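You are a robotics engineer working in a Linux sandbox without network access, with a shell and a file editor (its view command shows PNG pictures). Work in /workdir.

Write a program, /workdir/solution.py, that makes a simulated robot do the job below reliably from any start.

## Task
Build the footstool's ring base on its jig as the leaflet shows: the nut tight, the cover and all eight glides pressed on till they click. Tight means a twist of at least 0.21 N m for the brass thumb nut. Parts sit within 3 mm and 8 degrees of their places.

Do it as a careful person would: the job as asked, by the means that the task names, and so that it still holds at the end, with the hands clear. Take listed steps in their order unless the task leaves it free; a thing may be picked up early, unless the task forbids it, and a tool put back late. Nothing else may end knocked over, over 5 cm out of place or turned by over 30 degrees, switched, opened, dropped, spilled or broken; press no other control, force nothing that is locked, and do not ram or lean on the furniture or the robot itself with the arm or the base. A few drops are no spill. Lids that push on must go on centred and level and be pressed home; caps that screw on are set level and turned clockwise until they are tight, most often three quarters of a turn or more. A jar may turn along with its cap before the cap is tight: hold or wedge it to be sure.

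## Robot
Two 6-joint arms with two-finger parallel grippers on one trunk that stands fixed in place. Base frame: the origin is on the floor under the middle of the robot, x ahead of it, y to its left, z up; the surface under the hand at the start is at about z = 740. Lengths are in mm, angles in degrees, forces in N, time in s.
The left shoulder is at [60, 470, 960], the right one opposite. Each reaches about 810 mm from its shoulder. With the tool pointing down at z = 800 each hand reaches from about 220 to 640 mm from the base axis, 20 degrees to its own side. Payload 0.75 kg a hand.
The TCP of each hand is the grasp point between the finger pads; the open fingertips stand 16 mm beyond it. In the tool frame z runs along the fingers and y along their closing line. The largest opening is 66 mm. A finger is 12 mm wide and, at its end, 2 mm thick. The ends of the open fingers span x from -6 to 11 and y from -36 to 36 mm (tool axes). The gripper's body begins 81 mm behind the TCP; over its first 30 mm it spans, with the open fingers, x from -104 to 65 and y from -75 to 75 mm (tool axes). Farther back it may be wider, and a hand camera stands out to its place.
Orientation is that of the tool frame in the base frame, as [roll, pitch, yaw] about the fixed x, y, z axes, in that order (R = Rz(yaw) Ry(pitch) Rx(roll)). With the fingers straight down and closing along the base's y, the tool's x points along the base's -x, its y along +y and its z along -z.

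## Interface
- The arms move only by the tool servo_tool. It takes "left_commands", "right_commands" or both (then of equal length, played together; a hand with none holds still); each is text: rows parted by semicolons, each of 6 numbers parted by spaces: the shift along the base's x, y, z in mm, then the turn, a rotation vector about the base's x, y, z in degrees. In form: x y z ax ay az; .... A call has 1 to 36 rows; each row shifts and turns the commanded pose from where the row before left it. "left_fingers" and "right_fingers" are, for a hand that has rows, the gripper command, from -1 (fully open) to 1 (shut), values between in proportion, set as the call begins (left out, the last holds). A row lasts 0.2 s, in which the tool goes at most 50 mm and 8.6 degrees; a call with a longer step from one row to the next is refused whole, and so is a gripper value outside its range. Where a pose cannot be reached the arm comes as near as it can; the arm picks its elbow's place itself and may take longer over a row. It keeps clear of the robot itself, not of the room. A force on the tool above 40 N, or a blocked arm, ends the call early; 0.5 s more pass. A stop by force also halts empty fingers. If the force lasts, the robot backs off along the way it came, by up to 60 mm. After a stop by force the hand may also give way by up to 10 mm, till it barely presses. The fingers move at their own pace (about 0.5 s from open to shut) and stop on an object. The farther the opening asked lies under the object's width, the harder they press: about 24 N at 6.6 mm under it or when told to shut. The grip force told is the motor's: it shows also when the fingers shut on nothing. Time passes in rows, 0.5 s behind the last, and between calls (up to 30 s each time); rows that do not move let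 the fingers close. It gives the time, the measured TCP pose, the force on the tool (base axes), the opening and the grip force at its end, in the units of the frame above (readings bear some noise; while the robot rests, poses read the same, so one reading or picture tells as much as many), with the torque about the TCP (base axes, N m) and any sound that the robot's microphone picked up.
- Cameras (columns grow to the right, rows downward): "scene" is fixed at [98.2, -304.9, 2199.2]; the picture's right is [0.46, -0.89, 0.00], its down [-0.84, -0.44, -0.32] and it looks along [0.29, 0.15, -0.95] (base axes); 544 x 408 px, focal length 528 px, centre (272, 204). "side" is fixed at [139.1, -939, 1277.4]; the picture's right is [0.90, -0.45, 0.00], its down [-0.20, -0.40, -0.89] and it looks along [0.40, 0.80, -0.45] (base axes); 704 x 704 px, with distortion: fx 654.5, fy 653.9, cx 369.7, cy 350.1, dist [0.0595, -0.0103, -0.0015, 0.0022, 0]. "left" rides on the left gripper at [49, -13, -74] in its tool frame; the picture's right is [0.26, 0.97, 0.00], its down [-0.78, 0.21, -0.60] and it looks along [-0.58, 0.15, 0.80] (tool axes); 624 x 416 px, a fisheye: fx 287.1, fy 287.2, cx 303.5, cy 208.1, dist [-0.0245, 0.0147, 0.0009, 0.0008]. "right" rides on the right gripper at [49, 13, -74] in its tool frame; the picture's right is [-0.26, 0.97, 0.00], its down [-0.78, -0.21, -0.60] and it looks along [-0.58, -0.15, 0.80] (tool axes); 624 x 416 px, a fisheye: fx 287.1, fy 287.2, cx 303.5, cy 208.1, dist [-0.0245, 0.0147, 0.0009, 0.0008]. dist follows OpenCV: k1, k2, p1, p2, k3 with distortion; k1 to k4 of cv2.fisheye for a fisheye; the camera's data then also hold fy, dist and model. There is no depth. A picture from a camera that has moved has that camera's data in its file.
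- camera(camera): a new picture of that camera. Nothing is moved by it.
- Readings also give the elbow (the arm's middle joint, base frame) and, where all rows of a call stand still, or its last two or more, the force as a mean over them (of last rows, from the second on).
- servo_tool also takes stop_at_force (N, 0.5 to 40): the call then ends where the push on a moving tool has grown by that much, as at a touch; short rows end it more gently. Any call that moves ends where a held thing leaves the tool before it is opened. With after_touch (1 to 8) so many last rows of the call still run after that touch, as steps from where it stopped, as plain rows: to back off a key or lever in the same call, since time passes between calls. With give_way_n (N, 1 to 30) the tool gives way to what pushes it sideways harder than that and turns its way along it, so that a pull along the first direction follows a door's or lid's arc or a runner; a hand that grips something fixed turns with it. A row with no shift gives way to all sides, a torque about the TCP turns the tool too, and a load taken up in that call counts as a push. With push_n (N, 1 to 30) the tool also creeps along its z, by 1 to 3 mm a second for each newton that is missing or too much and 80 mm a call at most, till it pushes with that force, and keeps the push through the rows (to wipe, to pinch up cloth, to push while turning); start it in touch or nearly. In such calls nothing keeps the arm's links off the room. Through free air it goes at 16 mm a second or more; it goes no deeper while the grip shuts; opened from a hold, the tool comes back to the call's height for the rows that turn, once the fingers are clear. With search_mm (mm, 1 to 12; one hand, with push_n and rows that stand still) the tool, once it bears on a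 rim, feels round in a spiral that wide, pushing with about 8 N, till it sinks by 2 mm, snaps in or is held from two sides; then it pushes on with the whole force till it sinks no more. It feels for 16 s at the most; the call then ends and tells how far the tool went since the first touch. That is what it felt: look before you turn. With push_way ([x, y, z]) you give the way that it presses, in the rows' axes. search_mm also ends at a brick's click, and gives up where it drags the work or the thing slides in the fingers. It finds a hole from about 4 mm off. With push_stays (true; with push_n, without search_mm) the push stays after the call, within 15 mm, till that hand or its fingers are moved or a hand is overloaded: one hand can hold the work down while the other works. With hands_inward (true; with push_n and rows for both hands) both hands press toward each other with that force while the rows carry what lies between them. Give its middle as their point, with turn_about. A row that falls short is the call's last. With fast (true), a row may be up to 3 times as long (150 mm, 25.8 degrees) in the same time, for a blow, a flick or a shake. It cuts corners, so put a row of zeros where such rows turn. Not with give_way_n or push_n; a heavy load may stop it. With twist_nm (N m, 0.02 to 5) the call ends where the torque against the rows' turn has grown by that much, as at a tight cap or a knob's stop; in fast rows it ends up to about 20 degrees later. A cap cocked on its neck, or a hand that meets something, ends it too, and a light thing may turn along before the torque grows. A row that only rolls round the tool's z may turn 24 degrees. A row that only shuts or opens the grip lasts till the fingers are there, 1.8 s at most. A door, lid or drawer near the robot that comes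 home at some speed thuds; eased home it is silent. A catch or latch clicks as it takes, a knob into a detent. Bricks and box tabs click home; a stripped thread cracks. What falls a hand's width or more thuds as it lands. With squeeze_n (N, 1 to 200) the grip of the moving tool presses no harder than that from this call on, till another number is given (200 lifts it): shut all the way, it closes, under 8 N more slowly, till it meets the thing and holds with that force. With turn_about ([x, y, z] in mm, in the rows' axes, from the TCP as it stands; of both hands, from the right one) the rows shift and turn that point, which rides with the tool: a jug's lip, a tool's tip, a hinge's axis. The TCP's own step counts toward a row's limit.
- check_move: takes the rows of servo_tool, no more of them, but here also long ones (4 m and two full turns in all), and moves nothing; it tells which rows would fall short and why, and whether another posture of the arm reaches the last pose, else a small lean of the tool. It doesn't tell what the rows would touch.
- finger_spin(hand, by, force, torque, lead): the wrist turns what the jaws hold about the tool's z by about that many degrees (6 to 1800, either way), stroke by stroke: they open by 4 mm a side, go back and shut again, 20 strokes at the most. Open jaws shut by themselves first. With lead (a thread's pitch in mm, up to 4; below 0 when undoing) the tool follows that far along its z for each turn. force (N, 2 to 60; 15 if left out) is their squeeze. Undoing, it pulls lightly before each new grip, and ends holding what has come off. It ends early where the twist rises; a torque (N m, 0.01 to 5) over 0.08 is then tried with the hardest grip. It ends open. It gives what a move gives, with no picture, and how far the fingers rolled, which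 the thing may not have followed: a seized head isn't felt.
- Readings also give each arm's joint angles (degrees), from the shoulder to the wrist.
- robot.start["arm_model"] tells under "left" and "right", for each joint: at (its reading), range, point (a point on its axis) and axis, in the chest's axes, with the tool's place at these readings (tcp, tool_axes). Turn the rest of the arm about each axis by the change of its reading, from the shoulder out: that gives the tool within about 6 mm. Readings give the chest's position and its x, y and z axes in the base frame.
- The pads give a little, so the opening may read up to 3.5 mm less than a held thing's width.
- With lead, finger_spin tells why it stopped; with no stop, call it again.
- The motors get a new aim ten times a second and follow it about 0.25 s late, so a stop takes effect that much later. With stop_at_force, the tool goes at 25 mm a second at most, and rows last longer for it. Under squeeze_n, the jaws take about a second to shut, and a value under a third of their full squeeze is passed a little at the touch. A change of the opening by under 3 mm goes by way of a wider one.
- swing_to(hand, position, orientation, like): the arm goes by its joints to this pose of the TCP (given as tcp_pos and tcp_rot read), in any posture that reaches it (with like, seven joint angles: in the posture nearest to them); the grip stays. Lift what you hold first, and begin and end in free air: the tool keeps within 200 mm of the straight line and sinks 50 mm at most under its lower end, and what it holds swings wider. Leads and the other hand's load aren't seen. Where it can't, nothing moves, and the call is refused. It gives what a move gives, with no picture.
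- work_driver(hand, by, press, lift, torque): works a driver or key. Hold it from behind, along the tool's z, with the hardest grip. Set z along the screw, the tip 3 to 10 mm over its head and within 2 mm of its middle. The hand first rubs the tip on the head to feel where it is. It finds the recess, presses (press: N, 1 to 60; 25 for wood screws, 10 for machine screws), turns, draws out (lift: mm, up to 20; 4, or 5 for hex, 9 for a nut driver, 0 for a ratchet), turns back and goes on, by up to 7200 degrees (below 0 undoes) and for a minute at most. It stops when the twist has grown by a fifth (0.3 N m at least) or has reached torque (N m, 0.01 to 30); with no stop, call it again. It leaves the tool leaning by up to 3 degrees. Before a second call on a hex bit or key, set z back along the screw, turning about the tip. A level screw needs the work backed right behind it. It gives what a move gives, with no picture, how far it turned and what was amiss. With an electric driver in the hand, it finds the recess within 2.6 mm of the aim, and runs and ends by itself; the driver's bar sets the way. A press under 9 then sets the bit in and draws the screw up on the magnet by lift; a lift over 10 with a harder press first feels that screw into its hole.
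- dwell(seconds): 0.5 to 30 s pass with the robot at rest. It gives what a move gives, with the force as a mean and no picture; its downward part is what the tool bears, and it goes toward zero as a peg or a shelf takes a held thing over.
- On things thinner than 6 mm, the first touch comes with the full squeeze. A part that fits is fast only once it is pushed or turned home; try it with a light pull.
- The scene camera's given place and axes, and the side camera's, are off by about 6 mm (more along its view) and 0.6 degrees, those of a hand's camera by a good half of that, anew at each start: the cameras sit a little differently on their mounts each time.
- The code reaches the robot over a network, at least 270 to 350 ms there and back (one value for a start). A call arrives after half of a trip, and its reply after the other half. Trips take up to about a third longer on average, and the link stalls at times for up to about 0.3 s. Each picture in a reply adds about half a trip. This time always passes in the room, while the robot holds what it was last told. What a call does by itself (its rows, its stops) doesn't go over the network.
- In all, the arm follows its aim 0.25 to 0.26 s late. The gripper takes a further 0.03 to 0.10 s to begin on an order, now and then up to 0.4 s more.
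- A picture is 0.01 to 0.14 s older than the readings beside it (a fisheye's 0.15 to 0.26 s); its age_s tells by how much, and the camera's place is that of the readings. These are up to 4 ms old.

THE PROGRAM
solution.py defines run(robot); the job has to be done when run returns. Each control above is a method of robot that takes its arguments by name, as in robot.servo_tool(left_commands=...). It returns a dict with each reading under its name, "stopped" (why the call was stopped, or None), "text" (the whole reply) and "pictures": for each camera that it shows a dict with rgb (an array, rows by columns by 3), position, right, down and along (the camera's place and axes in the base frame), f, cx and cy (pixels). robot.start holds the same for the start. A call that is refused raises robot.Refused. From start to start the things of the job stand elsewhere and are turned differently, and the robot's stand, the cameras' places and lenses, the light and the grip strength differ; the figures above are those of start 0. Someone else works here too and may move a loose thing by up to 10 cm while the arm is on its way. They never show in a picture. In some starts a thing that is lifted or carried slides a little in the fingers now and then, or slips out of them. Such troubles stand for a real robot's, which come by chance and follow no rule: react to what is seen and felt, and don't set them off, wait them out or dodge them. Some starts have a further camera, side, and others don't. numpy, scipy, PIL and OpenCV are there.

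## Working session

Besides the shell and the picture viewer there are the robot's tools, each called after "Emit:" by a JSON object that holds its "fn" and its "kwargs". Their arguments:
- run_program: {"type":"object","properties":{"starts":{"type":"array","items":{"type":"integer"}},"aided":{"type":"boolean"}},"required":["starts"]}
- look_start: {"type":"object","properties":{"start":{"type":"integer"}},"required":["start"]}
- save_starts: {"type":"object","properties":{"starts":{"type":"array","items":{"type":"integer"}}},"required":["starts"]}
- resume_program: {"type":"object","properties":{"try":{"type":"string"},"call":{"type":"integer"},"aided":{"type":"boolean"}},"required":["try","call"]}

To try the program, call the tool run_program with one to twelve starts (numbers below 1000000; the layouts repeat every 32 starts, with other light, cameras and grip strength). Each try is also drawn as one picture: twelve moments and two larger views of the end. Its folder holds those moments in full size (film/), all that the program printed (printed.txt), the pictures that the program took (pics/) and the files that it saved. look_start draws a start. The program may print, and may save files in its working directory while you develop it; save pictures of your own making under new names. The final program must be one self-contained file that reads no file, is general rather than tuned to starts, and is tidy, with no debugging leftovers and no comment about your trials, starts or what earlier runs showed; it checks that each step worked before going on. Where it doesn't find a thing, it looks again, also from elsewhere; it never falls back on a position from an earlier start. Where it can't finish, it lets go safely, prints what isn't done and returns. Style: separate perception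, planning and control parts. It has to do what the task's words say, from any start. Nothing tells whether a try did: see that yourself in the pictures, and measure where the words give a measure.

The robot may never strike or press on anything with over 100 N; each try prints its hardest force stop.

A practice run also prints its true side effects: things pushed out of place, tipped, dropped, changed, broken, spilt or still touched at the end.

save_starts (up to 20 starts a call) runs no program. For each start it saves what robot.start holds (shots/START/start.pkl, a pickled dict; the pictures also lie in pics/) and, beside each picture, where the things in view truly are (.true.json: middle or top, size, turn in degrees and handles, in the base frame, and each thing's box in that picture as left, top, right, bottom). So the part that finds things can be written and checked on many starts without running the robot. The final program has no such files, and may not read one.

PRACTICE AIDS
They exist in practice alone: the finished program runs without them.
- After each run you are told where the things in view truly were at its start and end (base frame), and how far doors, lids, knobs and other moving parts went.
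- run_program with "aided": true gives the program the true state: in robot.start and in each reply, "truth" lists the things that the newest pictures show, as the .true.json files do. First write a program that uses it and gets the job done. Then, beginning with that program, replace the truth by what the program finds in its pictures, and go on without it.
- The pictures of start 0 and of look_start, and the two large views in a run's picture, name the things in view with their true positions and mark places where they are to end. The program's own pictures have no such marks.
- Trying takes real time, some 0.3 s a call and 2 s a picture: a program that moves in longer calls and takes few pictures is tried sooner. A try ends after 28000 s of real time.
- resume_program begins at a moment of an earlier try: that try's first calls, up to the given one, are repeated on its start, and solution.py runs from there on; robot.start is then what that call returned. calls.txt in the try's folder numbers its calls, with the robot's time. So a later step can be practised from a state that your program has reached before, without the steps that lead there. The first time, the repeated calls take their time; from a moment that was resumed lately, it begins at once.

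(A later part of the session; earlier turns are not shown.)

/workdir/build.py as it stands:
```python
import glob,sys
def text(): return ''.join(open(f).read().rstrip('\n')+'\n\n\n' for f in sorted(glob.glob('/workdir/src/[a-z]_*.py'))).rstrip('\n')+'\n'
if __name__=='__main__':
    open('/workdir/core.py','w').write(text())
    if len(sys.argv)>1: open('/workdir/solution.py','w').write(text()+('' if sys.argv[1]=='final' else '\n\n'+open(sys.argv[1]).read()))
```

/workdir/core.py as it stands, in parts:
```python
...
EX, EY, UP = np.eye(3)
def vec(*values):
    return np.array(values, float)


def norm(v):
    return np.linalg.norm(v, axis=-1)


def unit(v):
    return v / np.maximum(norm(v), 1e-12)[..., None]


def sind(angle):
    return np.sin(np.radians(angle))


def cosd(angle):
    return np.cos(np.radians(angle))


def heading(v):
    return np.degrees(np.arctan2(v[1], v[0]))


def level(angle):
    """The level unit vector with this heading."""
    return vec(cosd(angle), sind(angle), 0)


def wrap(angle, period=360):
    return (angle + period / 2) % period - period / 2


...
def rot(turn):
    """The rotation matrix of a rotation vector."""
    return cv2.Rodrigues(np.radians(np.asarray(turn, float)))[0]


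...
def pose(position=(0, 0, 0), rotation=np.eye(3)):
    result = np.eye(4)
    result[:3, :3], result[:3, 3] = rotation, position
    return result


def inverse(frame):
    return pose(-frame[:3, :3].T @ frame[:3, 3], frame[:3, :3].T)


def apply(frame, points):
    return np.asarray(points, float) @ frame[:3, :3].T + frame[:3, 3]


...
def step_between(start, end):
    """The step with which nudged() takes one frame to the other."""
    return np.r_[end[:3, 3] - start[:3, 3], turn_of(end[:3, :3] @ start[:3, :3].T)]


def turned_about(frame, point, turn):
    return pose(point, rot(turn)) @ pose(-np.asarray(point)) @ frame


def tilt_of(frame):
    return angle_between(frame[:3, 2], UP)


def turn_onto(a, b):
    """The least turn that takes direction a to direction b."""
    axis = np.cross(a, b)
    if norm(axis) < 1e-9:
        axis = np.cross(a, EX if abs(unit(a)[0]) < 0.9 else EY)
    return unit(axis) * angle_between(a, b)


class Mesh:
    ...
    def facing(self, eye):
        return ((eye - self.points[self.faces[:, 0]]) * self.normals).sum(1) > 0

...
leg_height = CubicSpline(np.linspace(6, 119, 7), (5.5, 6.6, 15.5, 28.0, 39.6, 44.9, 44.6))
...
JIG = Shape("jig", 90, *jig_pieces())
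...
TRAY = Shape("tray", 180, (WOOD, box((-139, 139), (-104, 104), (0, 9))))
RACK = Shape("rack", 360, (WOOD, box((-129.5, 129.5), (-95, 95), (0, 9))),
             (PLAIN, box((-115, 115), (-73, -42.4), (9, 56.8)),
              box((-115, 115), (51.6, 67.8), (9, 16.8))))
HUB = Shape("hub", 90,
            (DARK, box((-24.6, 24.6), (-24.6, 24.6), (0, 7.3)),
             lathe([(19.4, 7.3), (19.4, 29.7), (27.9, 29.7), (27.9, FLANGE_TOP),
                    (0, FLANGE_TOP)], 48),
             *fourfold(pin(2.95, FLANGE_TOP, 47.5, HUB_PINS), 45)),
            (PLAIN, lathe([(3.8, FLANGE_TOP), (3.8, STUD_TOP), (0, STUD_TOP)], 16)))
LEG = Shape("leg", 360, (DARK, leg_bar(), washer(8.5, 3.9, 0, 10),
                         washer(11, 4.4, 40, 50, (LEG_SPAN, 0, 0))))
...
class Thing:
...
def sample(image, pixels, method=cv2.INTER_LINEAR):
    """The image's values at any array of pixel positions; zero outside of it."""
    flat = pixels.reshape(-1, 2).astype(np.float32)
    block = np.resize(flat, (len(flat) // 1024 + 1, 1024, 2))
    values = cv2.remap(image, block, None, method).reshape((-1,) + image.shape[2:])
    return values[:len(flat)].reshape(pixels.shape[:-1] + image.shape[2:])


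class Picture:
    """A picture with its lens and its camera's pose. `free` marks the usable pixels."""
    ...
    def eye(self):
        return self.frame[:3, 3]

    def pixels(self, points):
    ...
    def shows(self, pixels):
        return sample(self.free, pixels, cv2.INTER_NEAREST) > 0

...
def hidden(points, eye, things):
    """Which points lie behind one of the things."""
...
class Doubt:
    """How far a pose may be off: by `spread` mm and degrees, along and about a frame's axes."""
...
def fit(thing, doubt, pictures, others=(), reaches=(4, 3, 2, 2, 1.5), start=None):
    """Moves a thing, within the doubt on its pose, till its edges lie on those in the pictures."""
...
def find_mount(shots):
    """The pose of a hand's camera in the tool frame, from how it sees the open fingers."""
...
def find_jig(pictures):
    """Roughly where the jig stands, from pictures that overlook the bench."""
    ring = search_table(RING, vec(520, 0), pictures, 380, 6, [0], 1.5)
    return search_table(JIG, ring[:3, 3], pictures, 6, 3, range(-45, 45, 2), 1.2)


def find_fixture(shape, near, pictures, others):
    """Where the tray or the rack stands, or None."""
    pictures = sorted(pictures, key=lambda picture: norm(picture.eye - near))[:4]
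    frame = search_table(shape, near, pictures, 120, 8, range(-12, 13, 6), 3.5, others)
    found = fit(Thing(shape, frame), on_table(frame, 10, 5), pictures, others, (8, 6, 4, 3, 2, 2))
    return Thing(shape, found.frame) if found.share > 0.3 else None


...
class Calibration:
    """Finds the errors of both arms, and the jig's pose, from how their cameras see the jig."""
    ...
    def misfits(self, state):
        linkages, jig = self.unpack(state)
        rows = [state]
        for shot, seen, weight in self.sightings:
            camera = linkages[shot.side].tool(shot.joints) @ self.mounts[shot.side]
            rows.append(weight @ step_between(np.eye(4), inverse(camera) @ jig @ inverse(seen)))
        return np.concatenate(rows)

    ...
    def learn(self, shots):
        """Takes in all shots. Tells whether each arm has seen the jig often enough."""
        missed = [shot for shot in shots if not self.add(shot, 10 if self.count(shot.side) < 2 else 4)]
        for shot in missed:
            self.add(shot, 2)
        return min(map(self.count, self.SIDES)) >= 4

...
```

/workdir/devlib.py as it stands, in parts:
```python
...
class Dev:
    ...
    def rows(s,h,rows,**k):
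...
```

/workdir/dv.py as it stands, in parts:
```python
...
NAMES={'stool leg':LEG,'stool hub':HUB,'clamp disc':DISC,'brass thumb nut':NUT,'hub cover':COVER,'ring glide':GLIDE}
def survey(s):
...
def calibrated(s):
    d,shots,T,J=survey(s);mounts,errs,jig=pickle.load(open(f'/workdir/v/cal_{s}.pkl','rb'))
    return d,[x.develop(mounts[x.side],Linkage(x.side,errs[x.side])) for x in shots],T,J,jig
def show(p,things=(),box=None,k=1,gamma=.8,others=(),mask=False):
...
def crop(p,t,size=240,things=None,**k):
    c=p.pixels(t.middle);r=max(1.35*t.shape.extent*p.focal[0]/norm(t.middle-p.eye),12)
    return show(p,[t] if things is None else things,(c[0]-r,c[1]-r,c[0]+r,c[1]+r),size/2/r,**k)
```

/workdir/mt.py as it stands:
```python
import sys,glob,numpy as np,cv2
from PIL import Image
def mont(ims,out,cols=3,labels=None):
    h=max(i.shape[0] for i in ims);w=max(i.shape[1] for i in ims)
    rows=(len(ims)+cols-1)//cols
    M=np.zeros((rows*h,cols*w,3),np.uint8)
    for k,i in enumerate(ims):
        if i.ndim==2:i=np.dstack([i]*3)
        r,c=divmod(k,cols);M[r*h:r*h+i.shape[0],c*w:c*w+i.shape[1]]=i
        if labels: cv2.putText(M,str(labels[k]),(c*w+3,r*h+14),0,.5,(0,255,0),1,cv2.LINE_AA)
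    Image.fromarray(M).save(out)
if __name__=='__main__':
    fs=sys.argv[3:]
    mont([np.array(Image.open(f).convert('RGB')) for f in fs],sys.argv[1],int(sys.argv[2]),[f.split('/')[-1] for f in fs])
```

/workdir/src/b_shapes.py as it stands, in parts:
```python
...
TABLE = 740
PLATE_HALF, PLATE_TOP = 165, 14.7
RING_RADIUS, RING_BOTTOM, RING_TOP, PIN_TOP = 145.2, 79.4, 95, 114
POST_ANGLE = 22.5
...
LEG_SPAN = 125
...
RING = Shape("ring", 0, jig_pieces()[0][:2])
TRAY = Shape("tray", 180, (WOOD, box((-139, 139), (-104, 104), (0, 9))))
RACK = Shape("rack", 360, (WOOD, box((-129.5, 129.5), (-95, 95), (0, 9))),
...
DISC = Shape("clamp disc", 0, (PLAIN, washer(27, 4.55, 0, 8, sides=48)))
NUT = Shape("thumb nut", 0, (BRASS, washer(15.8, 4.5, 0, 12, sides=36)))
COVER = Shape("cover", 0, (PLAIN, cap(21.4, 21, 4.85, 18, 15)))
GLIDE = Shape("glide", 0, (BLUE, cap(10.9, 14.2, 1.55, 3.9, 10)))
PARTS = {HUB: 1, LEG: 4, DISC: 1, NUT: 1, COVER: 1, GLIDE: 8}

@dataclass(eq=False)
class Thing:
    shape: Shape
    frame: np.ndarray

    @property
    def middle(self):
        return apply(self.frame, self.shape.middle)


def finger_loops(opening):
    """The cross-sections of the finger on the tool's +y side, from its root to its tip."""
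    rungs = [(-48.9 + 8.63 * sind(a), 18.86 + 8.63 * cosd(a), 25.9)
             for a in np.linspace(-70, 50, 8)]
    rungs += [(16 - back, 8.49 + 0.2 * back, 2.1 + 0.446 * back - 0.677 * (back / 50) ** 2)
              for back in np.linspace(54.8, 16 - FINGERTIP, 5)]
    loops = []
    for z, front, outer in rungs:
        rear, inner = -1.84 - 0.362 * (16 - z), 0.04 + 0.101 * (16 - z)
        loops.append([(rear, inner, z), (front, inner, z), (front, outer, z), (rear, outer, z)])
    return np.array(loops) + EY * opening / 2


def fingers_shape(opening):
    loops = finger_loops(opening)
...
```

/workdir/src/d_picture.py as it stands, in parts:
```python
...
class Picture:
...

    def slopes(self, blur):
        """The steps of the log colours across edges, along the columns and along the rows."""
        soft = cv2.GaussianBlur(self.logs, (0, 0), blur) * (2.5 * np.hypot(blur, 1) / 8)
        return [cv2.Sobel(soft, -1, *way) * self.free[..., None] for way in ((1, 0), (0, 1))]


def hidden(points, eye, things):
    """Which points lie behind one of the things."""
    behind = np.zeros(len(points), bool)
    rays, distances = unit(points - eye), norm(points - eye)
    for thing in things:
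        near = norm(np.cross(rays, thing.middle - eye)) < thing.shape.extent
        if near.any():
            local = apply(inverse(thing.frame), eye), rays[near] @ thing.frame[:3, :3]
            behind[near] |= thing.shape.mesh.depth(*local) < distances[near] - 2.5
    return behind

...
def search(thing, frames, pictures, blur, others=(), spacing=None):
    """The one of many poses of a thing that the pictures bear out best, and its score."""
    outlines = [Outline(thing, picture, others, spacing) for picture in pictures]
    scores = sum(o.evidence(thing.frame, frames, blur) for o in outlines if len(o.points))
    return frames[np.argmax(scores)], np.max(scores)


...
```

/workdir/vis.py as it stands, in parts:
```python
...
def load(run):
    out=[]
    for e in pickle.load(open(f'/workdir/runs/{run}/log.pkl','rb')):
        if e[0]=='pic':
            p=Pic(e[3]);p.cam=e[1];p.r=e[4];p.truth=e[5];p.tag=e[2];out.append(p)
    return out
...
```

```bash
cd /workdir; cat > t.py <<'E'
from dv import *
for s in map(int,sys.argv[1:]):
    d,P,T,J,jig=calibrated(s);t0=time.time();j=Thing(JIG,jig);F=[j]
    for sh,near in((TRAY,(-15,-305,0)),(RACK,(-25,300,0))):
        t=find_fixture(sh,apply(jig,near),P,[j]);F.append(t)
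        f=fit(t,Doubt(t.frame,3,3,3,1,1,1),P,[j],(3,2,2,1.5))
        print(s,step_between(np.eye(4),inverse(jig)@t.frame)[[0,1,5]],step_between(t.frame,f.frame)[2:5],round(f.share,2),end='  ')
    print(round(time.time()-t0,1))
    if s==2:mont([show(p,F,k=.72,others=F,mask=True) for p in [P[i] for i in(0,1,3,4,6,9,10,11,12,13,14,17)]],'v/a.png',4)
E
python3 t.py 0 1 2 4 7 8 15 18 19 26
```

```text
0 [ -15.5 -305.9    0.1] [ 0.1 -0.1 -0.3] 0.72  0 [-35.7 289.4   3.5] [ 0.2  0.3 -0. ] 0.68  1.4
1 [ -15.6 -305.1   -0.1] [ 0.5  0.1 -0.2] 0.72  1 [-34.7 306.9   0.5] [-0.4 -0.1 -0.1] 0.64  1.1
2 [ -15.  -304.8   -0. ] [ 0.3  0.1 -0.3] 0.71  2 [-32.9 307.6   0.4] [-0.1  0.  -0. ] 0.62  1.2
4 [ -16.  -305.1   -0.2] [ 0.8  0.1 -0.4] 0.75  4 [-30.7 302.3  -0.5] [ 0.5  0.4 -0.1] 0.71  1.2
7 [ -15.1 -305.1   -0.3] [-0.1  0.  -0.4] 0.75  7 [-27.4 307.5  -3.2] [ 0.2  0.2 -0.1] 0.65  1.2
8 [ -15.5 -305.9    0.2] [-0.2  0.2 -0.2] 0.69  8 [-29.9 296.3   2.7] [ 0.1  0.1 -0.1] 0.69  1.2
15 [ -14.8 -305.1   -0. ] [ 0.4  0.1 -0.1] 0.74  15 [-19.4 303.7  -0.5] [0.9 0.4 0. ] 0.63  1.1
18 [ -14.8 -305.5   -0.5] [-0.2 -0.1 -0.1] 0.69  18 [-25.4 300.3   0. ] [-0.  -0.1 -0.1] 0.65  1.2
19 [ -15.  -304.9   -0.1] [ 0.   0.2 -0.3] 0.71  19 [-21.4 302.8   2. ] [0.2 0.2 0.2] 0.68  1.2
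26 [ -15.4 -304.8   -0.1] [ 0.2 -0.1 -0.2] 0.68  26 [-25.4 300.6   0.1] [-0.1  0.1 -0. ] 0.66  1.2
```

View /workdir/v/a.png

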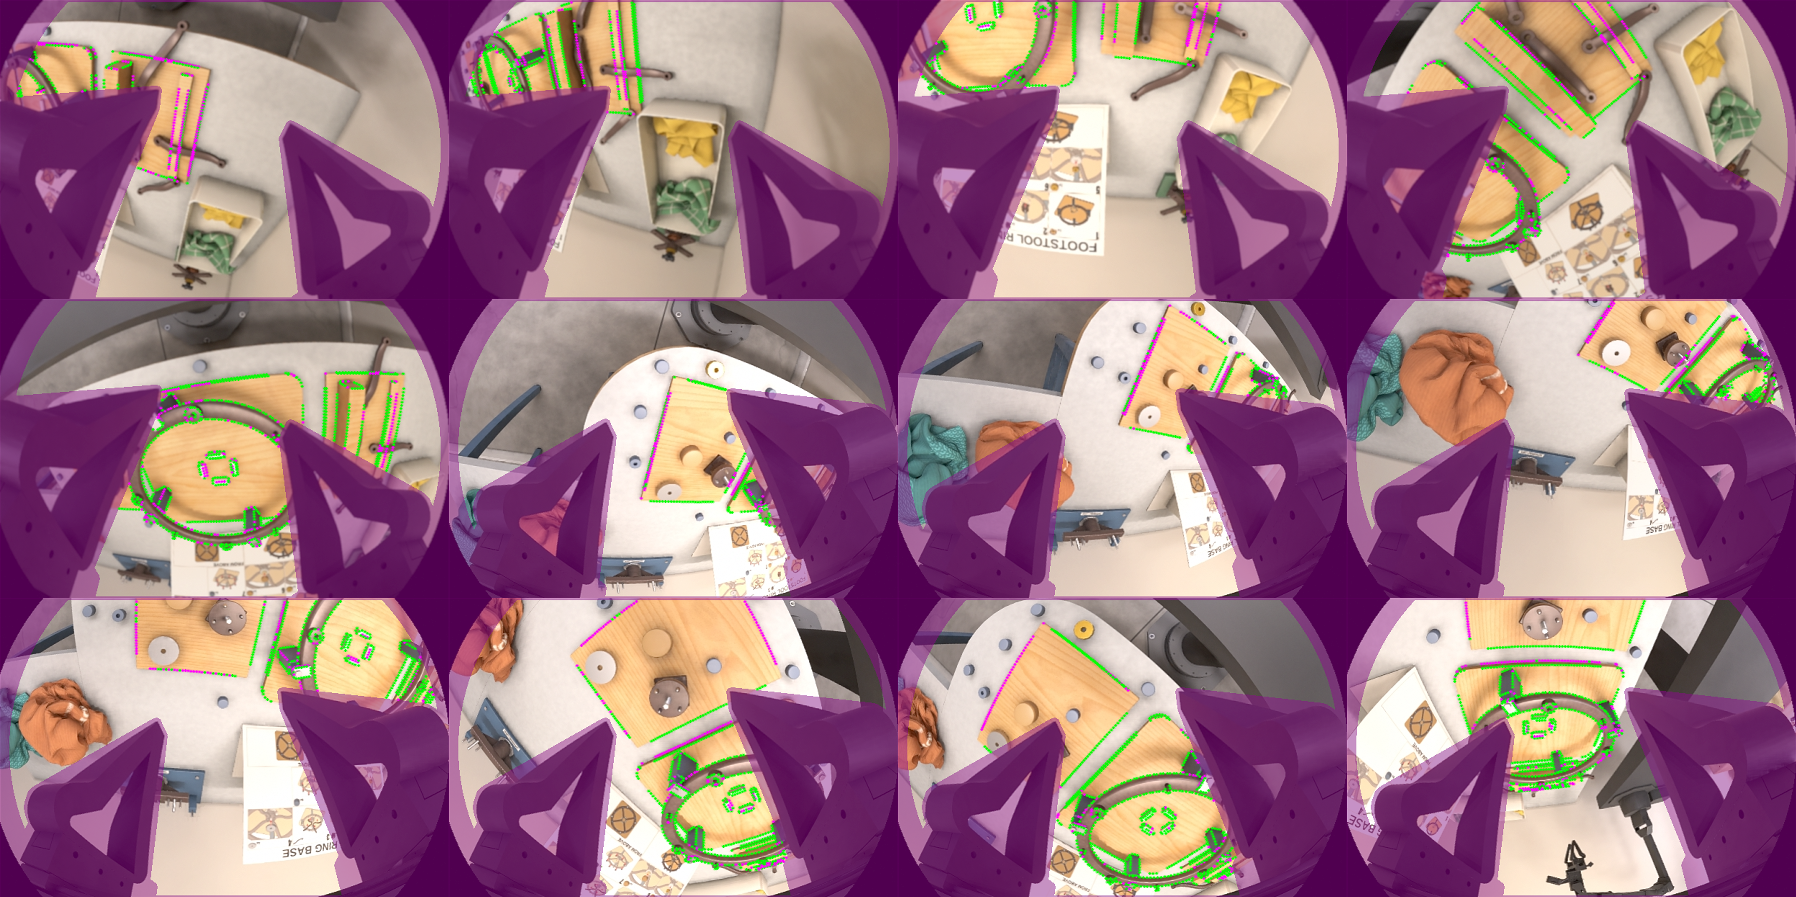

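```bash
cd /workdir; sed -i 's/box((-139, 139), (-104, 104), (0, 9))/box((-139.7, 139.7), (-104.7, 104.7), (0, 9))/' src/b_shapes.py; cat > t.py <<'E'
from dv import *
ims=[]
for s in map(int,sys.argv[1:]):
    d,P,T,J,jig=calibrated(s)
    xs=np.arange(450,-280,-1.5);ys=np.arange(650,-650,-1.5);X,Y=np.meshgrid(xs,ys,indexing='ij');W=apply(jig,np.stack([X,Y,0*X+2],-1))
    acc=0;wt=1e-12
    for p in P:
        uv=p.pixels(W);dd=W-p.eye;w=p.shows(uv)*(-unit(dd)[...,2])**40;acc=acc+sample(p.colours,uv)*w[...,None];wt=wt+w
    im=np.ascontiguousarray((acc/wt[...,None]).astype(np.uint8))
    for x in range(-200,450,100):
        for y in range(-600,650,100):cv2.drawMarker(im,(int((650-y)/1.5),int((450-x)/1.5)),(255,0,0),0,7)
    ims.append(im)
mont(ims,'v/a.png',2,sys.argv[1:])
E
python3 t.py 0 4 8 26
```

```text
(no output)
```

View /workdir/v/a.png

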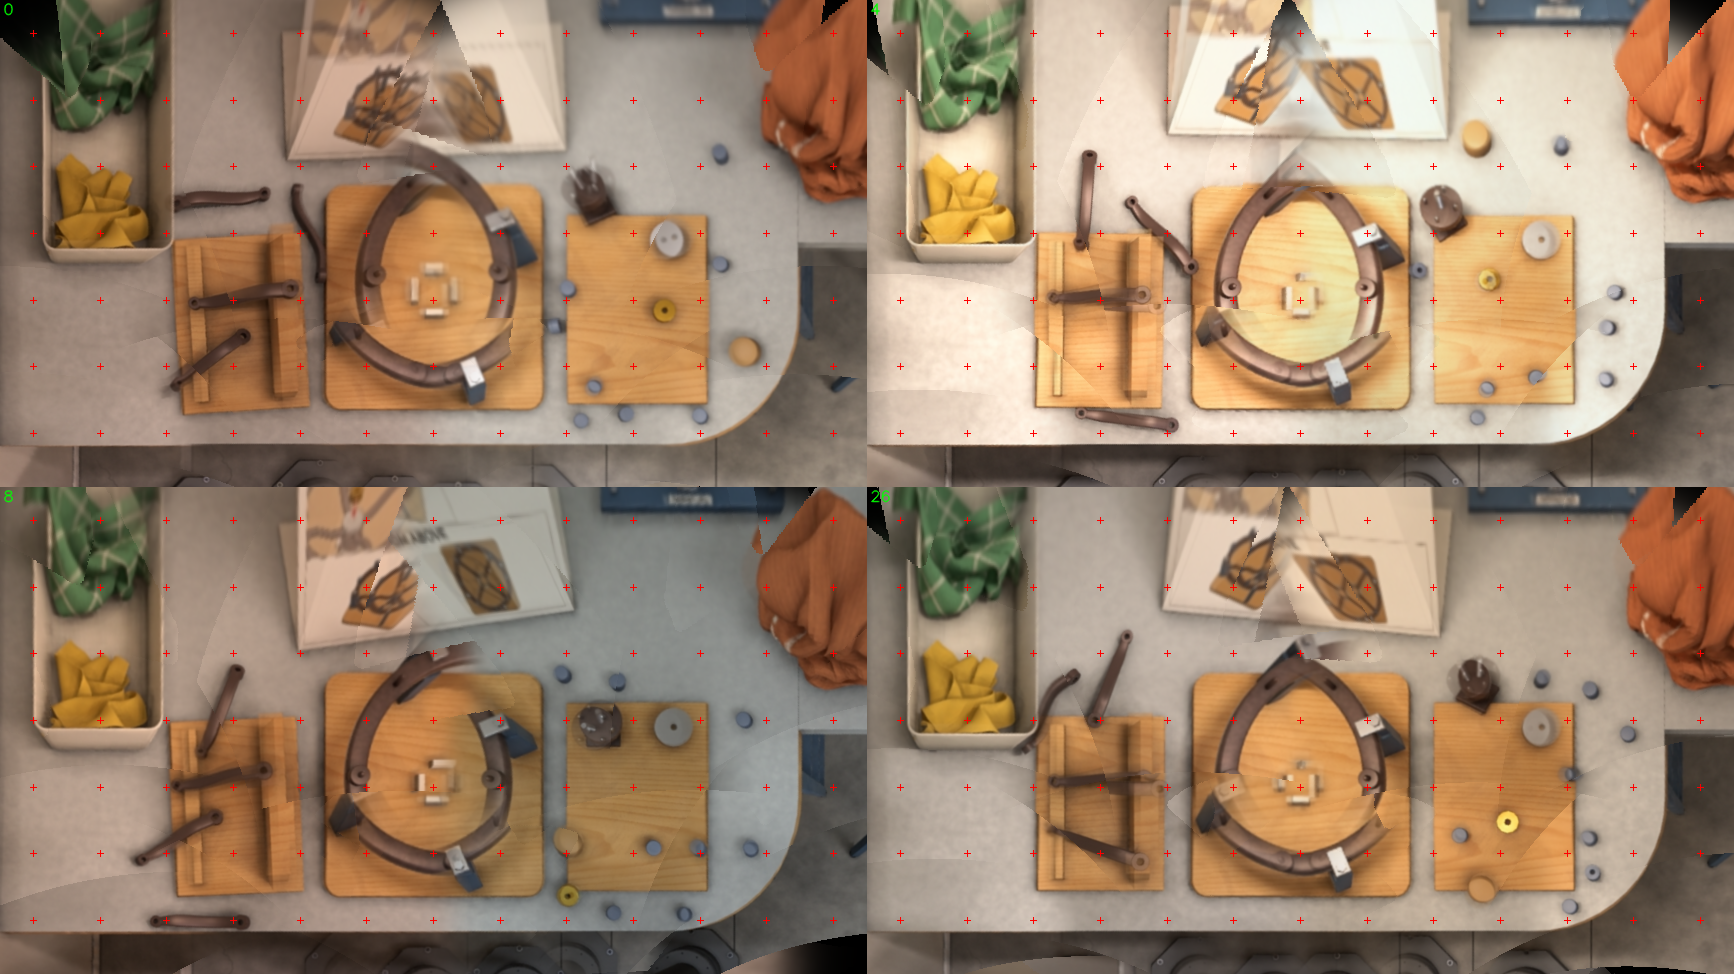

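```bash
cd /workdir; cat > t.py <<'E'
from dv import *
np.set_printoptions(precision=2)
S={}
rng=np.random.default_rng(0)
for s in (0,1,2,4,7,8,15,18,19,26):
    d,P,T,J,jig=calibrated(s);j=Thing(JIG,jig)
    g=np.array([(x,y,0) for x in range(-200,250,15) for y in range(-480,600,15) if not(abs(x)<185 and abs(y)<430) and not(x>80 and y>370) and not(x<-100 and y<-400)],float);W=apply(jig,g)
    for p in P:
        uv=p.pixels(W);k=p.shows(uv)&(norm(W-p.eye)<550)
        if k.sum()<20:print('few',s);continue
        ref=np.median(sample(p.logs,uv[k]),0)
        def add(n,X):
            uv=p.pixels(X);k=p.shows(uv)&(norm(X-p.eye)<500)
            if n!='ring':k[k]=~hidden(X[k],p.eye,[j])
            v=sample(p.logs,uv[k])-ref if k.any() else np.zeros((0,3));S.setdefault(n,[]).append(np.c_[v[:,0],v[:,0]-v[:,2],v[:,1]-(v[:,0]+v[:,2])/2])
        add('table',W);S.setdefault('ref',[]).append([np.exp(ref)-20])
        add('wood',apply(jig,[(x,y,15) for x in range(-110,111,20) for y in range(-110,111,20) if max(abs(x),abs(y))>45]))
        add('ring',apply(jig,[level(a)*r+UP*95 for a in (57,67,77,147,157,167,237,247,257,327,337,347) for r in(138,145,152)]))
        for t in T:
            sh=NAMES[t['name']];c=apply(jig,t['centre']-J)
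            if t['tilt']>3:continue
            if sh is LEG:X=c+np.array([vec(x,y,leg_height(x)+4.5)-LEG.middle for x in range(15,110,6) for y in(-3,0,3)])@rot(UP*t['yaw']).T
            else:X=c+np.array([level(a)*sh.radius*.6+UP*(sh.height/2 if sh is not HUB else 5.5) for a in range(0,360,30)])
            add(sh.name,X)
for n,v in S.items():
    v=np.vstack(v);print(n.ljust(11),len(v),*np.percentile(v,(1,10,50,90,99),axis=0).T)
E
python3 t.py
```

```text
table       21170 [-0.62 -0.16  0.    0.07  0.16] [-0.13 -0.02 -0.    0.02  0.25] [-0.04 -0.01  0.    0.01  0.03]
ref         180 [137.9  158.26 191.12 232.62 254.48] [133.82 145.62 178.33 218.18 243.3 ] [118.94 134.37 162.68 203.95 234.31]
wood        5998 [-0.18  0.01  0.13  0.23  0.34] [0.18 0.35 0.6  0.67 0.73] [0.03 0.06 0.08 0.1  0.13]
ring        2144 [-0.66 -0.58 -0.45 -0.26 -0.04] [0.08 0.15 0.22 0.32 0.44] [-0.09 -0.07 -0.06 -0.03  0.  ]
leg         3128 [-0.86 -0.77 -0.62 -0.28 -0.01] [0.1  0.14 0.22 0.29 0.43] [-0.09 -0.07 -0.06 -0.04 -0.02]
clamp disc  638 [-0.26 -0.17 -0.08  0.1   0.21] [-0.12 -0.03  0.01  0.06  0.1 ] [-0.02 -0.02 -0.01  0.    0.  ]
thumb nut   467 [-0.47 -0.34 -0.06  0.24  0.27] [-0.14  0.35  1.11  1.17  1.25] [-0.02  0.19  0.3   0.33  0.35]
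cover       451 [-0.12 -0.02  0.05  0.09  0.12] [0.33 0.44 0.54 0.59 0.62] [0.03 0.05 0.06 0.08 0.11]
glide       3869 [-0.53 -0.42 -0.32 -0.23 -0.16] [-0.25 -0.23 -0.19 -0.12 -0.03] [-0.05 -0.04 -0.04 -0.03 -0.02]
hub         434 [-0.91 -0.77 -0.56 -0.27 -0.11] [-0.02  0.11  0.18  0.27  0.32] [-0.09 -0.07 -0.05 -0.03 -0.02]
```

```bash
cd /workdir; cat >> src/b_shapes.py <<'E'
E
python3 - <<'E'
s=open('src/b_shapes.py').read()
s=s.replace('''@dataclass(eq=False)
class Thing:
    shape: Shape
    frame: np.ndarray

    @property
    def middle(self):
        return apply(self.frame, self.shape.middle)
''','''@dataclass(eq=False)
class Thing:
    shape: Shape
    frame: np.ndarray

    @property
    def middle(self):
        return apply(self.frame, self.shape.middle)

    def turned_over(self):
        return Thing(self.shape, self.frame @ turned_about(np.eye(4), self.shape.middle, 180 * EY))


def centred(shape, middle, rotation=np.eye(3)):
    return Thing(shape, pose(middle, rotation) @ pose(-shape.middle))


def bench_margin(home, points):
    """How far points lie inside the clear part of the bench, on which the jig's place is `home`."""
    x, y, _ = np.moveaxis(apply(inverse(home), points), -1, 0)
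    corner = 200 - np.hypot(np.minimum(x + 18, 0), np.minimum(y + 350, 0))
    leaflet, bin_ = np.maximum(260 - x, np.abs(y) - 205), np.maximum(110 - x, 400 - y)
    return np.min([corner, 440 - x, 640 - y, leaflet, bin_], 0)
''')
open('src/b_shapes.py','w').write(s)
s=open('src/d_picture.py').read()
s=s.replace('''    def slopes(self, blur):
        """The steps of the log colours across edges, along the columns and along the rows."""
        soft = cv2.GaussianBlur(self.logs, (0, 0), blur) * (2.5 * np.hypot(blur, 1) / 8)
        return [cv2.Sobel(soft, -1, *way) * self.free[..., None] for way in ((1, 0), (0, 1))]
''','''    def slopes(self, blur):
        """The steps of the log colours across edges, along the columns and along the rows."""
        soft = cv2.GaussianBlur(self.logs, (0, 0), blur) * np.float32(np.hypot(blur, 1) / 3.2)
        return [cv2.Sobel(soft, -1, *way) * self.free[..., None] for way in ((1, 0), (0, 1))]

    def covered(self, things, above=0):
        """The pixels that show those faces of the things that reach above a height."""
        mask = np.zeros_like(self.free)
        for thing in things:
            points, faces = apply(thing.frame, thing.shape.mesh.points), thing.shape.mesh.faces
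            front = thing.shape.mesh.facing(apply(inverse(thing.frame), self.eye))
            faces = faces[front & (points[faces, 2].max(1) > above)]
            for corners in np.round(self.pixels(points)).astype(np.int32)[faces]:
                cv2.fillConvexPoly(mask, corners, 1)
        return cv2.dilate(mask, np.ones((5, 5)))
''')
open('src/d_picture.py','w').write(s)
E
cat > src/f_parts.py <<'E'
# ======================================================================================
# Perception: finding the parts
# ======================================================================================

def ramp(values, low, high):
    return np.clip((values - low) / (high - low), 0, 1)


def colour_maps(picture, white):
    """How brown, how blue and how brassy each pixel is, if the bench has the colour `white`."""
    red, green, blue = np.moveaxis(cv2.GaussianBlur(picture.logs, (0, 0), 0.8) - white, -1, 0)
    warmth = red - blue
    tinge = green - (red + blue) / 2 - 0.13 * warmth
    return np.dstack([ramp(-tinge, 0.025, 0.055) * ramp(warmth, 0, 0.07) * ramp(-green, 0, 0.2),
                      ramp(-warmth, 0.05, 0.11) * ramp(-red, 0.08, 0.18),
                      ramp(tinge, 0.05, 0.1) * ramp(warmth, 0.3, 0.6)]).astype(np.float32)


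def best_pictures(pictures, point, others, count):
    """The pictures that show a point from nearest by."""
    around = point + np.array([15 * level(angle) for angle in range(0, 360, 90)])
    rated = []
    for picture in pictures:
        if picture.shows(picture.pixels(around)).sum() > 1:
            clear = picture.shows(picture.pixels(around)) & ~hidden(around, picture.eye, others)
            rated.append((norm(picture.eye - point) * (2 - clear.mean()), picture))
    return [picture for _, picture in sorted(rated, key=lambda pair: pair[0])[:count]]


def hole_evidence(thing, pictures):
    """Above zero if a cap's dark hole shows where it should, and its shut end too."""
    total, shape = 0, thing.shape
    circle = np.array([level(angle) for angle in range(0, 360, 45)])
    rim = 7.5 if shape is GLIDE else 19.5
    for picture in pictures:
        rise = unit(picture.eye - thing.middle) @ thing.frame[:3, 2]
        points = np.array([1.2 * circle, rim * circle]) + UP * shape.height * (rise > 0)
        pixels = picture.pixels(apply(thing.frame, points))
        if abs(rise) > 0.25 and picture.shows(pixels).mean(1).min() > 0.6:
            middle, around = np.median(sample(picture.logs, pixels).mean(-1), 1)
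            total -= rise * np.clip(around - middle - 0.13, -0.15, 0.3)
    return total


def refit(thing, pictures, others, shift, turn, reaches=(5, 4, 3, 2, 2, 1.5)):
    doubt = Doubt(pose(thing.middle), *np.repeat([shift, turn], 3))
    return fit(thing, doubt, pictures, others, reaches)


def best_fit(guesses, pictures, others):
    """Fits a part from each of several guesses, and goes on with the two that fit best."""
    shape = guesses[0].shape
    fits = [refit(guess, pictures[:3], others, 8, 12, (9, 7, 5, 4, 3, 2)) for guess in guesses]
    fits = sorted(fits, key=lambda found: -found.share - found.detail)[:2]
    fits = [refit(Thing(shape, found.frame), pictures, others, 3, 8, (3, 2, 2, 1.5, 1.5))
            for found in fits]
    return max(fits, key=lambda found: found.share + found.detail)


def identify(shape, spot, pictures, others):
    """The fit of a part near a spot, in whatever way it lies. A leg's spot is its two ends."""
    if shape is LEG:
        chord = vec(LEG_SPAN, 0, 40)
        turns = [rot(unit(way) * roll) @ rot(turn_onto(level(heading(way)), way))
                 @ rot(UP * heading(way)) @ rot(turn_onto(chord, EX))
                 for way in (spot[1] - spot[0], spot[0] - spot[1]) for roll in range(0, 360, 60)]
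        found = best_fit([centred(LEG, spot.mean(0), turn) for turn in turns], pictures, others)
        leg = Thing(LEG, found.frame)
        return best_fit([leg, leg.turned_over()], pictures, others)
    spins = range(0, 90, 15) if shape is HUB else [0]
    middle = spot + UP * shape.height / 2
    found = best_fit([centred(shape, middle, rot(UP * spin)) for spin in spins], pictures, others)
    if found.share < 0.75 or tilt_of(found.frame) > 15:
        turns = [rot(level(yaw) * tilt) for tilt in (45, 90) for yaw in range(0, 360, 45)]
        middle = spot + UP * min(shape.radius, shape.height)
        lying = best_fit([centred(shape, middle, turn) for turn in turns], pictures, others)
        if lying.share + lying.detail > found.share + found.detail + 0.08:
            found = lying
    thing = Thing(shape, found.frame)
    leaning_down = -0.03 * found.frame[2, 2]
    if shape in (GLIDE, COVER):
        leaning_down -= hole_evidence(thing, pictures)
    if shape is not HUB and leaning_down > 0:
        found = refit(thing.turned_over(), pictures, others, 2, 4, (2, 1.5))
    return found


class Finder:
    """Seeks parts in a set of pictures, laid over each other as seen from above."""

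    CELL = 2.5
    LAYERS = np.arange(6, 70, 7.0)

    def __init__(self, pictures, home, fixed):
        self.pictures, self.fixed = pictures, fixed
        x, y = np.mgrid[-230:440:self.CELL, -560:640:self.CELL]
        self.ground = apply(home, np.dstack([x, y, 0 * x])).astype(np.float32)
        self.open = bench_margin(home, self.ground) > 0
        self.votes = np.zeros((len(self.LAYERS), *x.shape, 3), np.float32)
        self.rounds = np.zeros((2, *x.shape), np.float32)
        weights, round_weights = np.zeros_like(self.votes[..., :1]), np.zeros_like(self.rounds)
        for picture in pictures:
            nearness = (300 / np.maximum(norm(self.ground - picture.eye), 300)) ** 5
            cells = nearness > 0.06
            usable = picture.free & ~picture.covered([t for t in fixed if t.shape is not RACK], TABLE + 28)
            maps = np.dstack([colour_maps(picture, picture.white) * usable[..., None], usable])
            for k, height in enumerate(self.LAYERS):
                seen = sample(maps, picture.pixels(self.ground[cells] + UP * height))
                self.votes[k][cells] += seen[:, :3] * nearness[cells, None]
                weights[k][cells] += seen[:, 3:] * nearness[cells, None]
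            for k, (radius, height) in enumerate(((DISC.radius, 17), (COVER.radius - 1, 22))):
                score, share = self.roundness(picture, usable, radius, height)
                self.rounds[k] += score * nearness
                round_weights[k] += share * nearness
        self.votes /= weights + 0.03
        self.rounds /= round_weights + 0.15

    def roundness(self, picture, usable, radius, height):
        """How well a level circle round each cell lies on edges, and how much of it shows."""
        pixels = picture.pixels(self.ground + UP * height)
        view = sample(cv2.GaussianBlur(picture.logs, (0, 0), 0.8), pixels)
        shown = cv2.erode(sample(usable, pixels, cv2.INTER_NEAREST), None).astype(np.float32)
        a, b = cv2.Sobel(view, -1, 0, 1), cv2.Sobel(view, -1, 1, 0)
        scale = shown / ((a * a + b * b).sum(-1) + 0.15)
        u, v = np.mgrid[-15:16, -15:16] * self.CELL
        band = np.exp(-0.5 * ((np.hypot(u, v) - radius) / 1.8) ** 2)
        band, doubled = band / band.sum(), 2 * np.arctan2(v, u)
        score = (cv2.filter2D((a * a - b * b).sum(-1) * scale, -1, band * np.cos(doubled))
                 + cv2.filter2D(2 * (a * b).sum(-1) * scale, -1, band * np.sin(doubled)))
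        return cv2.dilate(score, None), cv2.filter2D(shown, -1, band)

    def close(self, points, radius):
        """Takes the cells around some points out of the search."""
        for point in np.atleast_2d(points):
            self.open &= norm(self.ground[..., :2] - point[:2].astype(np.float32)) > radius

    def take_out(self, thing):
        if thing.shape is LEG:
            spine = [(x, 0, leg_height(x)) for x in range(0, 126, 12)]
            self.close(apply(thing.frame, spine), 17)
        else:
            self.close(thing.middle, thing.shape.extent + 3)

    def round_spot(self, shape):
        if shape in (DISC, COVER):
            score = self.rounds[int(shape is COVER)] * 2
        else:
            channel, layers = {HUB: (0, 6), GLIDE: (1, 3), NUT: (2, 3)}[shape]
            seen = np.sort(self.votes[:layers, ..., channel], 0)[layers // 2:].mean(0) * self.open
            size = 0.6 * shape.radius / self.CELL
            score = 1.6 * (cv2.GaussianBlur(seen, (0, 0), size) - cv2.GaussianBlur(seen, (0, 0), 3 * size))
        cell = np.unravel_index((score * self.open).argmax(), score.shape)
        return self.ground[cell] + UP * (12 if shape is DISC else 5), score[cell] * self.open[cell]

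    def leg_spot(self):
        brown = self.votes[..., 0] ** 2 * self.open
        u, v = np.mgrid[-36:37, -36:37] * self.CELL
        best = (-1, None, None)
        for angle in range(0, 180, 5):
            along, across = u * cosd(angle) + v * sind(angle), v * cosd(angle) - u * sind(angle)
            bar = np.exp(-0.5 * (across / 6) ** 2) * ramp(-np.abs(along), -80, -64)
            score = cv2.filter2D(brown.max(0), -1, bar / bar.sum())
            if score.max() > best[0]:
                best = score.max(), np.unravel_index(score.argmax(), score.shape), angle
        score, cell, angle = best
        ends = []
        for way in (-55, 55):
            end = cell + level(angle)[:2] * way / self.CELL
            i, j = np.clip(end.round().astype(int), 5, np.array(self.open.shape) - 6)
            column = brown[:, i - 5:i + 6, j - 5:j + 6].sum((1, 2)) ** 4 + 1e-9
            ends.append(self.ground[i, j] + UP * (column @ self.LAYERS) / column.sum())
        return np.array(ends), 1.4 * score

    def find(self, wanted, known):
        """Up to the wanted number of parts of each shape, besides those that are known."""
        found = []
        for thing in known:
            self.take_out(thing)
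        for shape in (HUB, GLIDE, NUT, LEG, DISC, COVER):
            count, misses = 0, 0
            while count < wanted.get(shape, 0) and misses < 4:
                spot, score = self.leg_spot() if shape is LEG else self.round_spot(shape)
                if score < 0.25:
                    break
                middle, others = np.atleast_2d(spot).mean(0), self.fixed + known + found
                pictures = best_pictures(self.pictures, middle + 8 * UP, others, 5)
                result = identify(shape, spot, pictures, others)
                if result.share > 0.5:
                    found.append(Thing(shape, result.frame))
                    found[-1].dbg = (score, result.share, result.detail)
                    self.take_out(found[-1])
                    count += 1
                else:
                    print('  miss', shape.name, middle, round(score, 2), round(result.share, 2))
                    self.close(middle, 25 if shape in (LEG, HUB) else 10)
                    misses += 1
        return found


def bench_colour(picture, home, things):
    """The log colour of the bare bench in a picture, or None if too little of it shows."""
    x, y = np.mgrid[-200:440:16, -540:640:16]
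    points = apply(home, np.c_[x.ravel(), y.ravel(), 0 * x.ravel()])
    points = points[(bench_margin(home, points) > 10) & (norm(points - picture.eye) < 600)]
    pixels = picture.pixels(points)
    bare = sample(picture.free & ~picture.covered(things), pixels, cv2.INTER_NEAREST) > 0
    return np.median(sample(picture.logs, pixels[bare]), 0) if bare.sum() > 30 else None
E
cat > det.py <<'E'
from dv import *
def bench(s):
    d,P,T,J,jig=calibrated(s);j=Thing(JIG,jig);F=[j]+[find_fixture(sh,apply(jig,near),P,[j]) for sh,near in((TRAY,(-15,-305,0)),(RACK,(-25,300,0)))]
    for p in P:p.white=bench_colour(p,jig,F)
    return P,T,J,jig,F
if __name__=='__main__':
  for s in map(int,sys.argv[1:]):
    P,T,J,jig,F=bench(s);t0=time.time();f=Finder(P,jig,F);t1=time.time();L=f.find(PARTS,[]);E=[]
    for x in L:
        c=apply(inverse(jig),x.middle)+J;t=min([t for t in T if NAMES[t['name']] is x.shape],key=lambda t:norm(t['centre']-c));e=c-t['centre'];dt=tilt_of(x.frame)-t['tilt']
        dy=wrap(heading(x.frame[:3,0])-t['yaw'],x.shape.period) if x.shape.period else 0;E.append(np.r_[e,dt,dy,x.dbg])
        if norm(e)>2.5 or abs(dt)>7 or abs(dy)>3:print('  BAD',x.shape.name,t['centre'],t['tilt'],e,round(dt),round(dy),np.round(x.dbg,2).tolist())
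    E=np.array(E);print(s,len(L),len(T),'med',np.median(E[:,:3],0),'min',E[:,5:].min(0).round(2).tolist(),round(t1-t0,1),round(time.time()-t1,1))
    pickle.dump(([(t.shape.name,t.frame) for t in F],[(t.shape.name,t.frame) for t in L]),open(f'v/det_{s}.pkl','wb'))
E
(python3 det.py 0 1 2 4 7 > o1 2>&1 & python3 det.py 8 15 18 19 26 > o2 2>&1; wait; cat o1 o2)
```

```text
  miss hub [ 702.  -266.9  745. ] 0.94 0.4
  miss hub [701.8 340.6 745. ] 0.67 0.18
  miss hub [ 811.8 -533.5  745. ] 0.65 0.35
  miss hub [ 800.7 -108.5  745. ] 0.61 0.39
  miss leg [640.8 167.6 761.5] 1.26 0.48
  miss leg [ 799.6 -558.6  788.7] 0.96 0.36
  miss leg [707.6 248.2 753. ] 0.91 0.41
  miss leg [585.5 194.6 759.6] 0.9 0.35
  BAD glide [616.0, -457.0, 747.0] 0 [ 0.5 -1.7  0.2] 8 0 [0.99, 0.87, 0.87]
  BAD glide [576.0, -230.0, 756.0] 0 [-0.9 -1.6  1.2] 14 0 [0.95, 0.8, 0.8]
0 13 16 med [-0.4 -0.9  0.4] min [0.84, 0.62, 0.71] 2.5 9.7
  miss leg [ 790.5 -449.4  780.5] 1.15 0.39
  BAD glide [362.0, 115.0, 747.0] 0 [-0.4 -0.1  0.2] 7 0 [0.93, 0.85, 0.85]
  BAD leg [401.0, 366.0, 753.0] 15 [ 3.6  5.4 -1.1] 0 1 [1.13, 0.55, 0.54]
1 16 16 med [-0.1 -0.3 -0.4] min [0.72, 0.55, 0.54] 2.6 6.4
  miss leg [ 700.1 -445.2  777.7] 1.18 0.34
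  miss leg [459.9 353.8 768.7] 1.17 0.49
  miss leg [322.6 379.6 760.1] 1.13 0.45
  miss leg [ 737.5 -454.2  772.4] 0.95 0.24
2 14 16 med [-0.3 -0.8  0.3] min [0.63, 0.73, 0.7] 2.5 5.7
  miss thumb nut [614.4 565.6 745. ] 0.62 0.23
  miss thumb nut [614.1 535.6 745. ] 0.6 0.28
  miss thumb nut [616.4 508.  745. ] 0.58 0.22
  miss leg [ 732.5 -500.5  778.4] 1.15 0.34
  BAD glide [556.0, -153.0, 752.0] 138 [-0.8 -4.8  1. ] 34 0 [0.93, 0.71, 0.66]
4 16 16 med [-0.2 -0.6  0.6] min [0.56, 0.66, 0.66] 2.4 7.8
  miss leg [ 752.6 -491.4  780.3] 1.17 0.34
  BAD glide [608.0, -161.0, 751.0] 87 [-0.5 -1.1  0. ] -68 0 [0.94, 0.64, 0.64]
  BAD leg [349.0, 367.0, 754.0] 89 [-3.   1.4 -0.3] 29 -5 [0.96, 0.52, 0.53]
7 16 16 med [ 0.2 -0.8 -0.5] min [0.78, 0.52, 0.53] 2.4 5.8
  miss leg [ 701.4 -396.8  777.6] 1.19 0.36
8 16 16 med [ 0.1 -0.6  0.1] min [0.85, 0.72, 0.74] 2.4 5.1
  miss thumb nut [612.5 566.1 745. ] 0.67 0.2
  miss thumb nut [612.5 536.1 745. ] 0.64 0.22
  miss thumb nut [612.4 508.6 745. ] 0.61 0.27
15 16 16 med [-0.2 -0.3  0.4] min [0.59, 0.71, 0.7] 2.6 6.3
  BAD cover [318.0, -79.0, 757.0] 20 [ 0.1  0.3 -3. ] -10 0 [1.25, 0.71, 0.71]
18 16 16 med [-0.  -0.6 -0.1] min [0.84, 0.66, 0.65] 2.6 6.0
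  miss leg [ 699.5 -449.7  778.4] 1.19 0.29
  miss leg [ 734.5 -453.5  768.4] 0.97 0.17
  miss leg [ 664.5 -453.4  790.1] 0.88 0.33
19 16 16 med [-0.2 -0.3  0.3] min [0.85, 0.73, 0.75] 2.4 6.3
  miss hub [ 661.1 -244.6  745. ] 0.98 0.48
  miss hub [ 762.1 -495.3  745. ] 0.66 0.33
  miss hub [ 812.1 -498.1  745. ] 0.67 0.22
  miss hub [426.8 289.3 745. ] 0.58 0.34
  miss leg [ 724.5 -506.3  790. ] 0.92 0.27
  miss leg [447.3 364.2 768.5] 0.82 0.36
  miss leg [ 811.9 -523.1  763.9] 0.69 0.29
  BAD leg [519.0, 323.0, 782.0] 0 [  -3.5 -143.2  -39.3] 150 96 [0.54, 0.53, 0.51]
26 15 16 med [ 0.1 -0.6 -0.5] min [0.54, 0.53, 0.51] 2.5 8.9
```

```bash
cd /workdir; sed -i 's/RING_RADIUS, RING_BOTTOM, RING_TOP, PIN_TOP = 145.2/RING_RADIUS, RING_BOTTOM, RING_TOP, PIN_TOP = 145/' src/b_shapes.py; cat > cal.py <<'E'
from dv import *
for s in map(int,sys.argv[1:]):
    t0=time.time();d,shots,T,J=survey(s)
    jig=find_jig([Picture(d['scene']['pictures']['scene'])])
    mounts={h:find_mount([x for x in shots if x.side==h]) for h in('left','right')};t1=time.time()
    C=Calibration(mounts,jig);ok=C.learn(shots);m=C.misfits(C.state)
    print(s,ok,m[41:].std().round(2),end='; ')
    pickle.dump((mounts,{h:k.errors for h,k in C.linkages.items()},C.jig),open(f'v/cal_{s}.pkl','wb'))
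E
(python3 cal.py 0 1 2 4 7 & sleep 1;python3 cal.py 8 15 18 19 26; wait)
cat > t.py <<'E'
from det import *
ims=[]
for s,sh,c in((0,HUB,(707,-270,781)),(2,LEG,(455,355,758)),(7,LEG,(349,367,754)),(7,GLIDE,(608,-161,751)),(4,GLIDE,(556,-153,752)),(18,COVER,(318,-79,757))):
    P,T,J,jig,F=bench(s);t=centred(sh,apply(jig,c-J))
    L=[Thing(sh,f) for n,f in pickle.load(open(f'v/det_{s}.pkl','rb'))[1] if n==sh.name and norm(Thing(sh,f).middle-t.middle)<15]
    Q=best_pictures(P,t.middle,F,6);ims+=[crop(p,t,230,L,others=F) for p in Q]+[np.zeros((9,9,3),np.uint8)]*(6-len(Q))
mont(ims,'v/a.png',6)
E
python3 t.py
```

```text
0 True 0.74; 1 True 0.76; 2 True 0.75; 4 True 0.76; 7 True 1.5; 8 True 0.65; 15 True 0.7; 18 True 0.83; 19 True 1.15; 26 True 0.76; 
```

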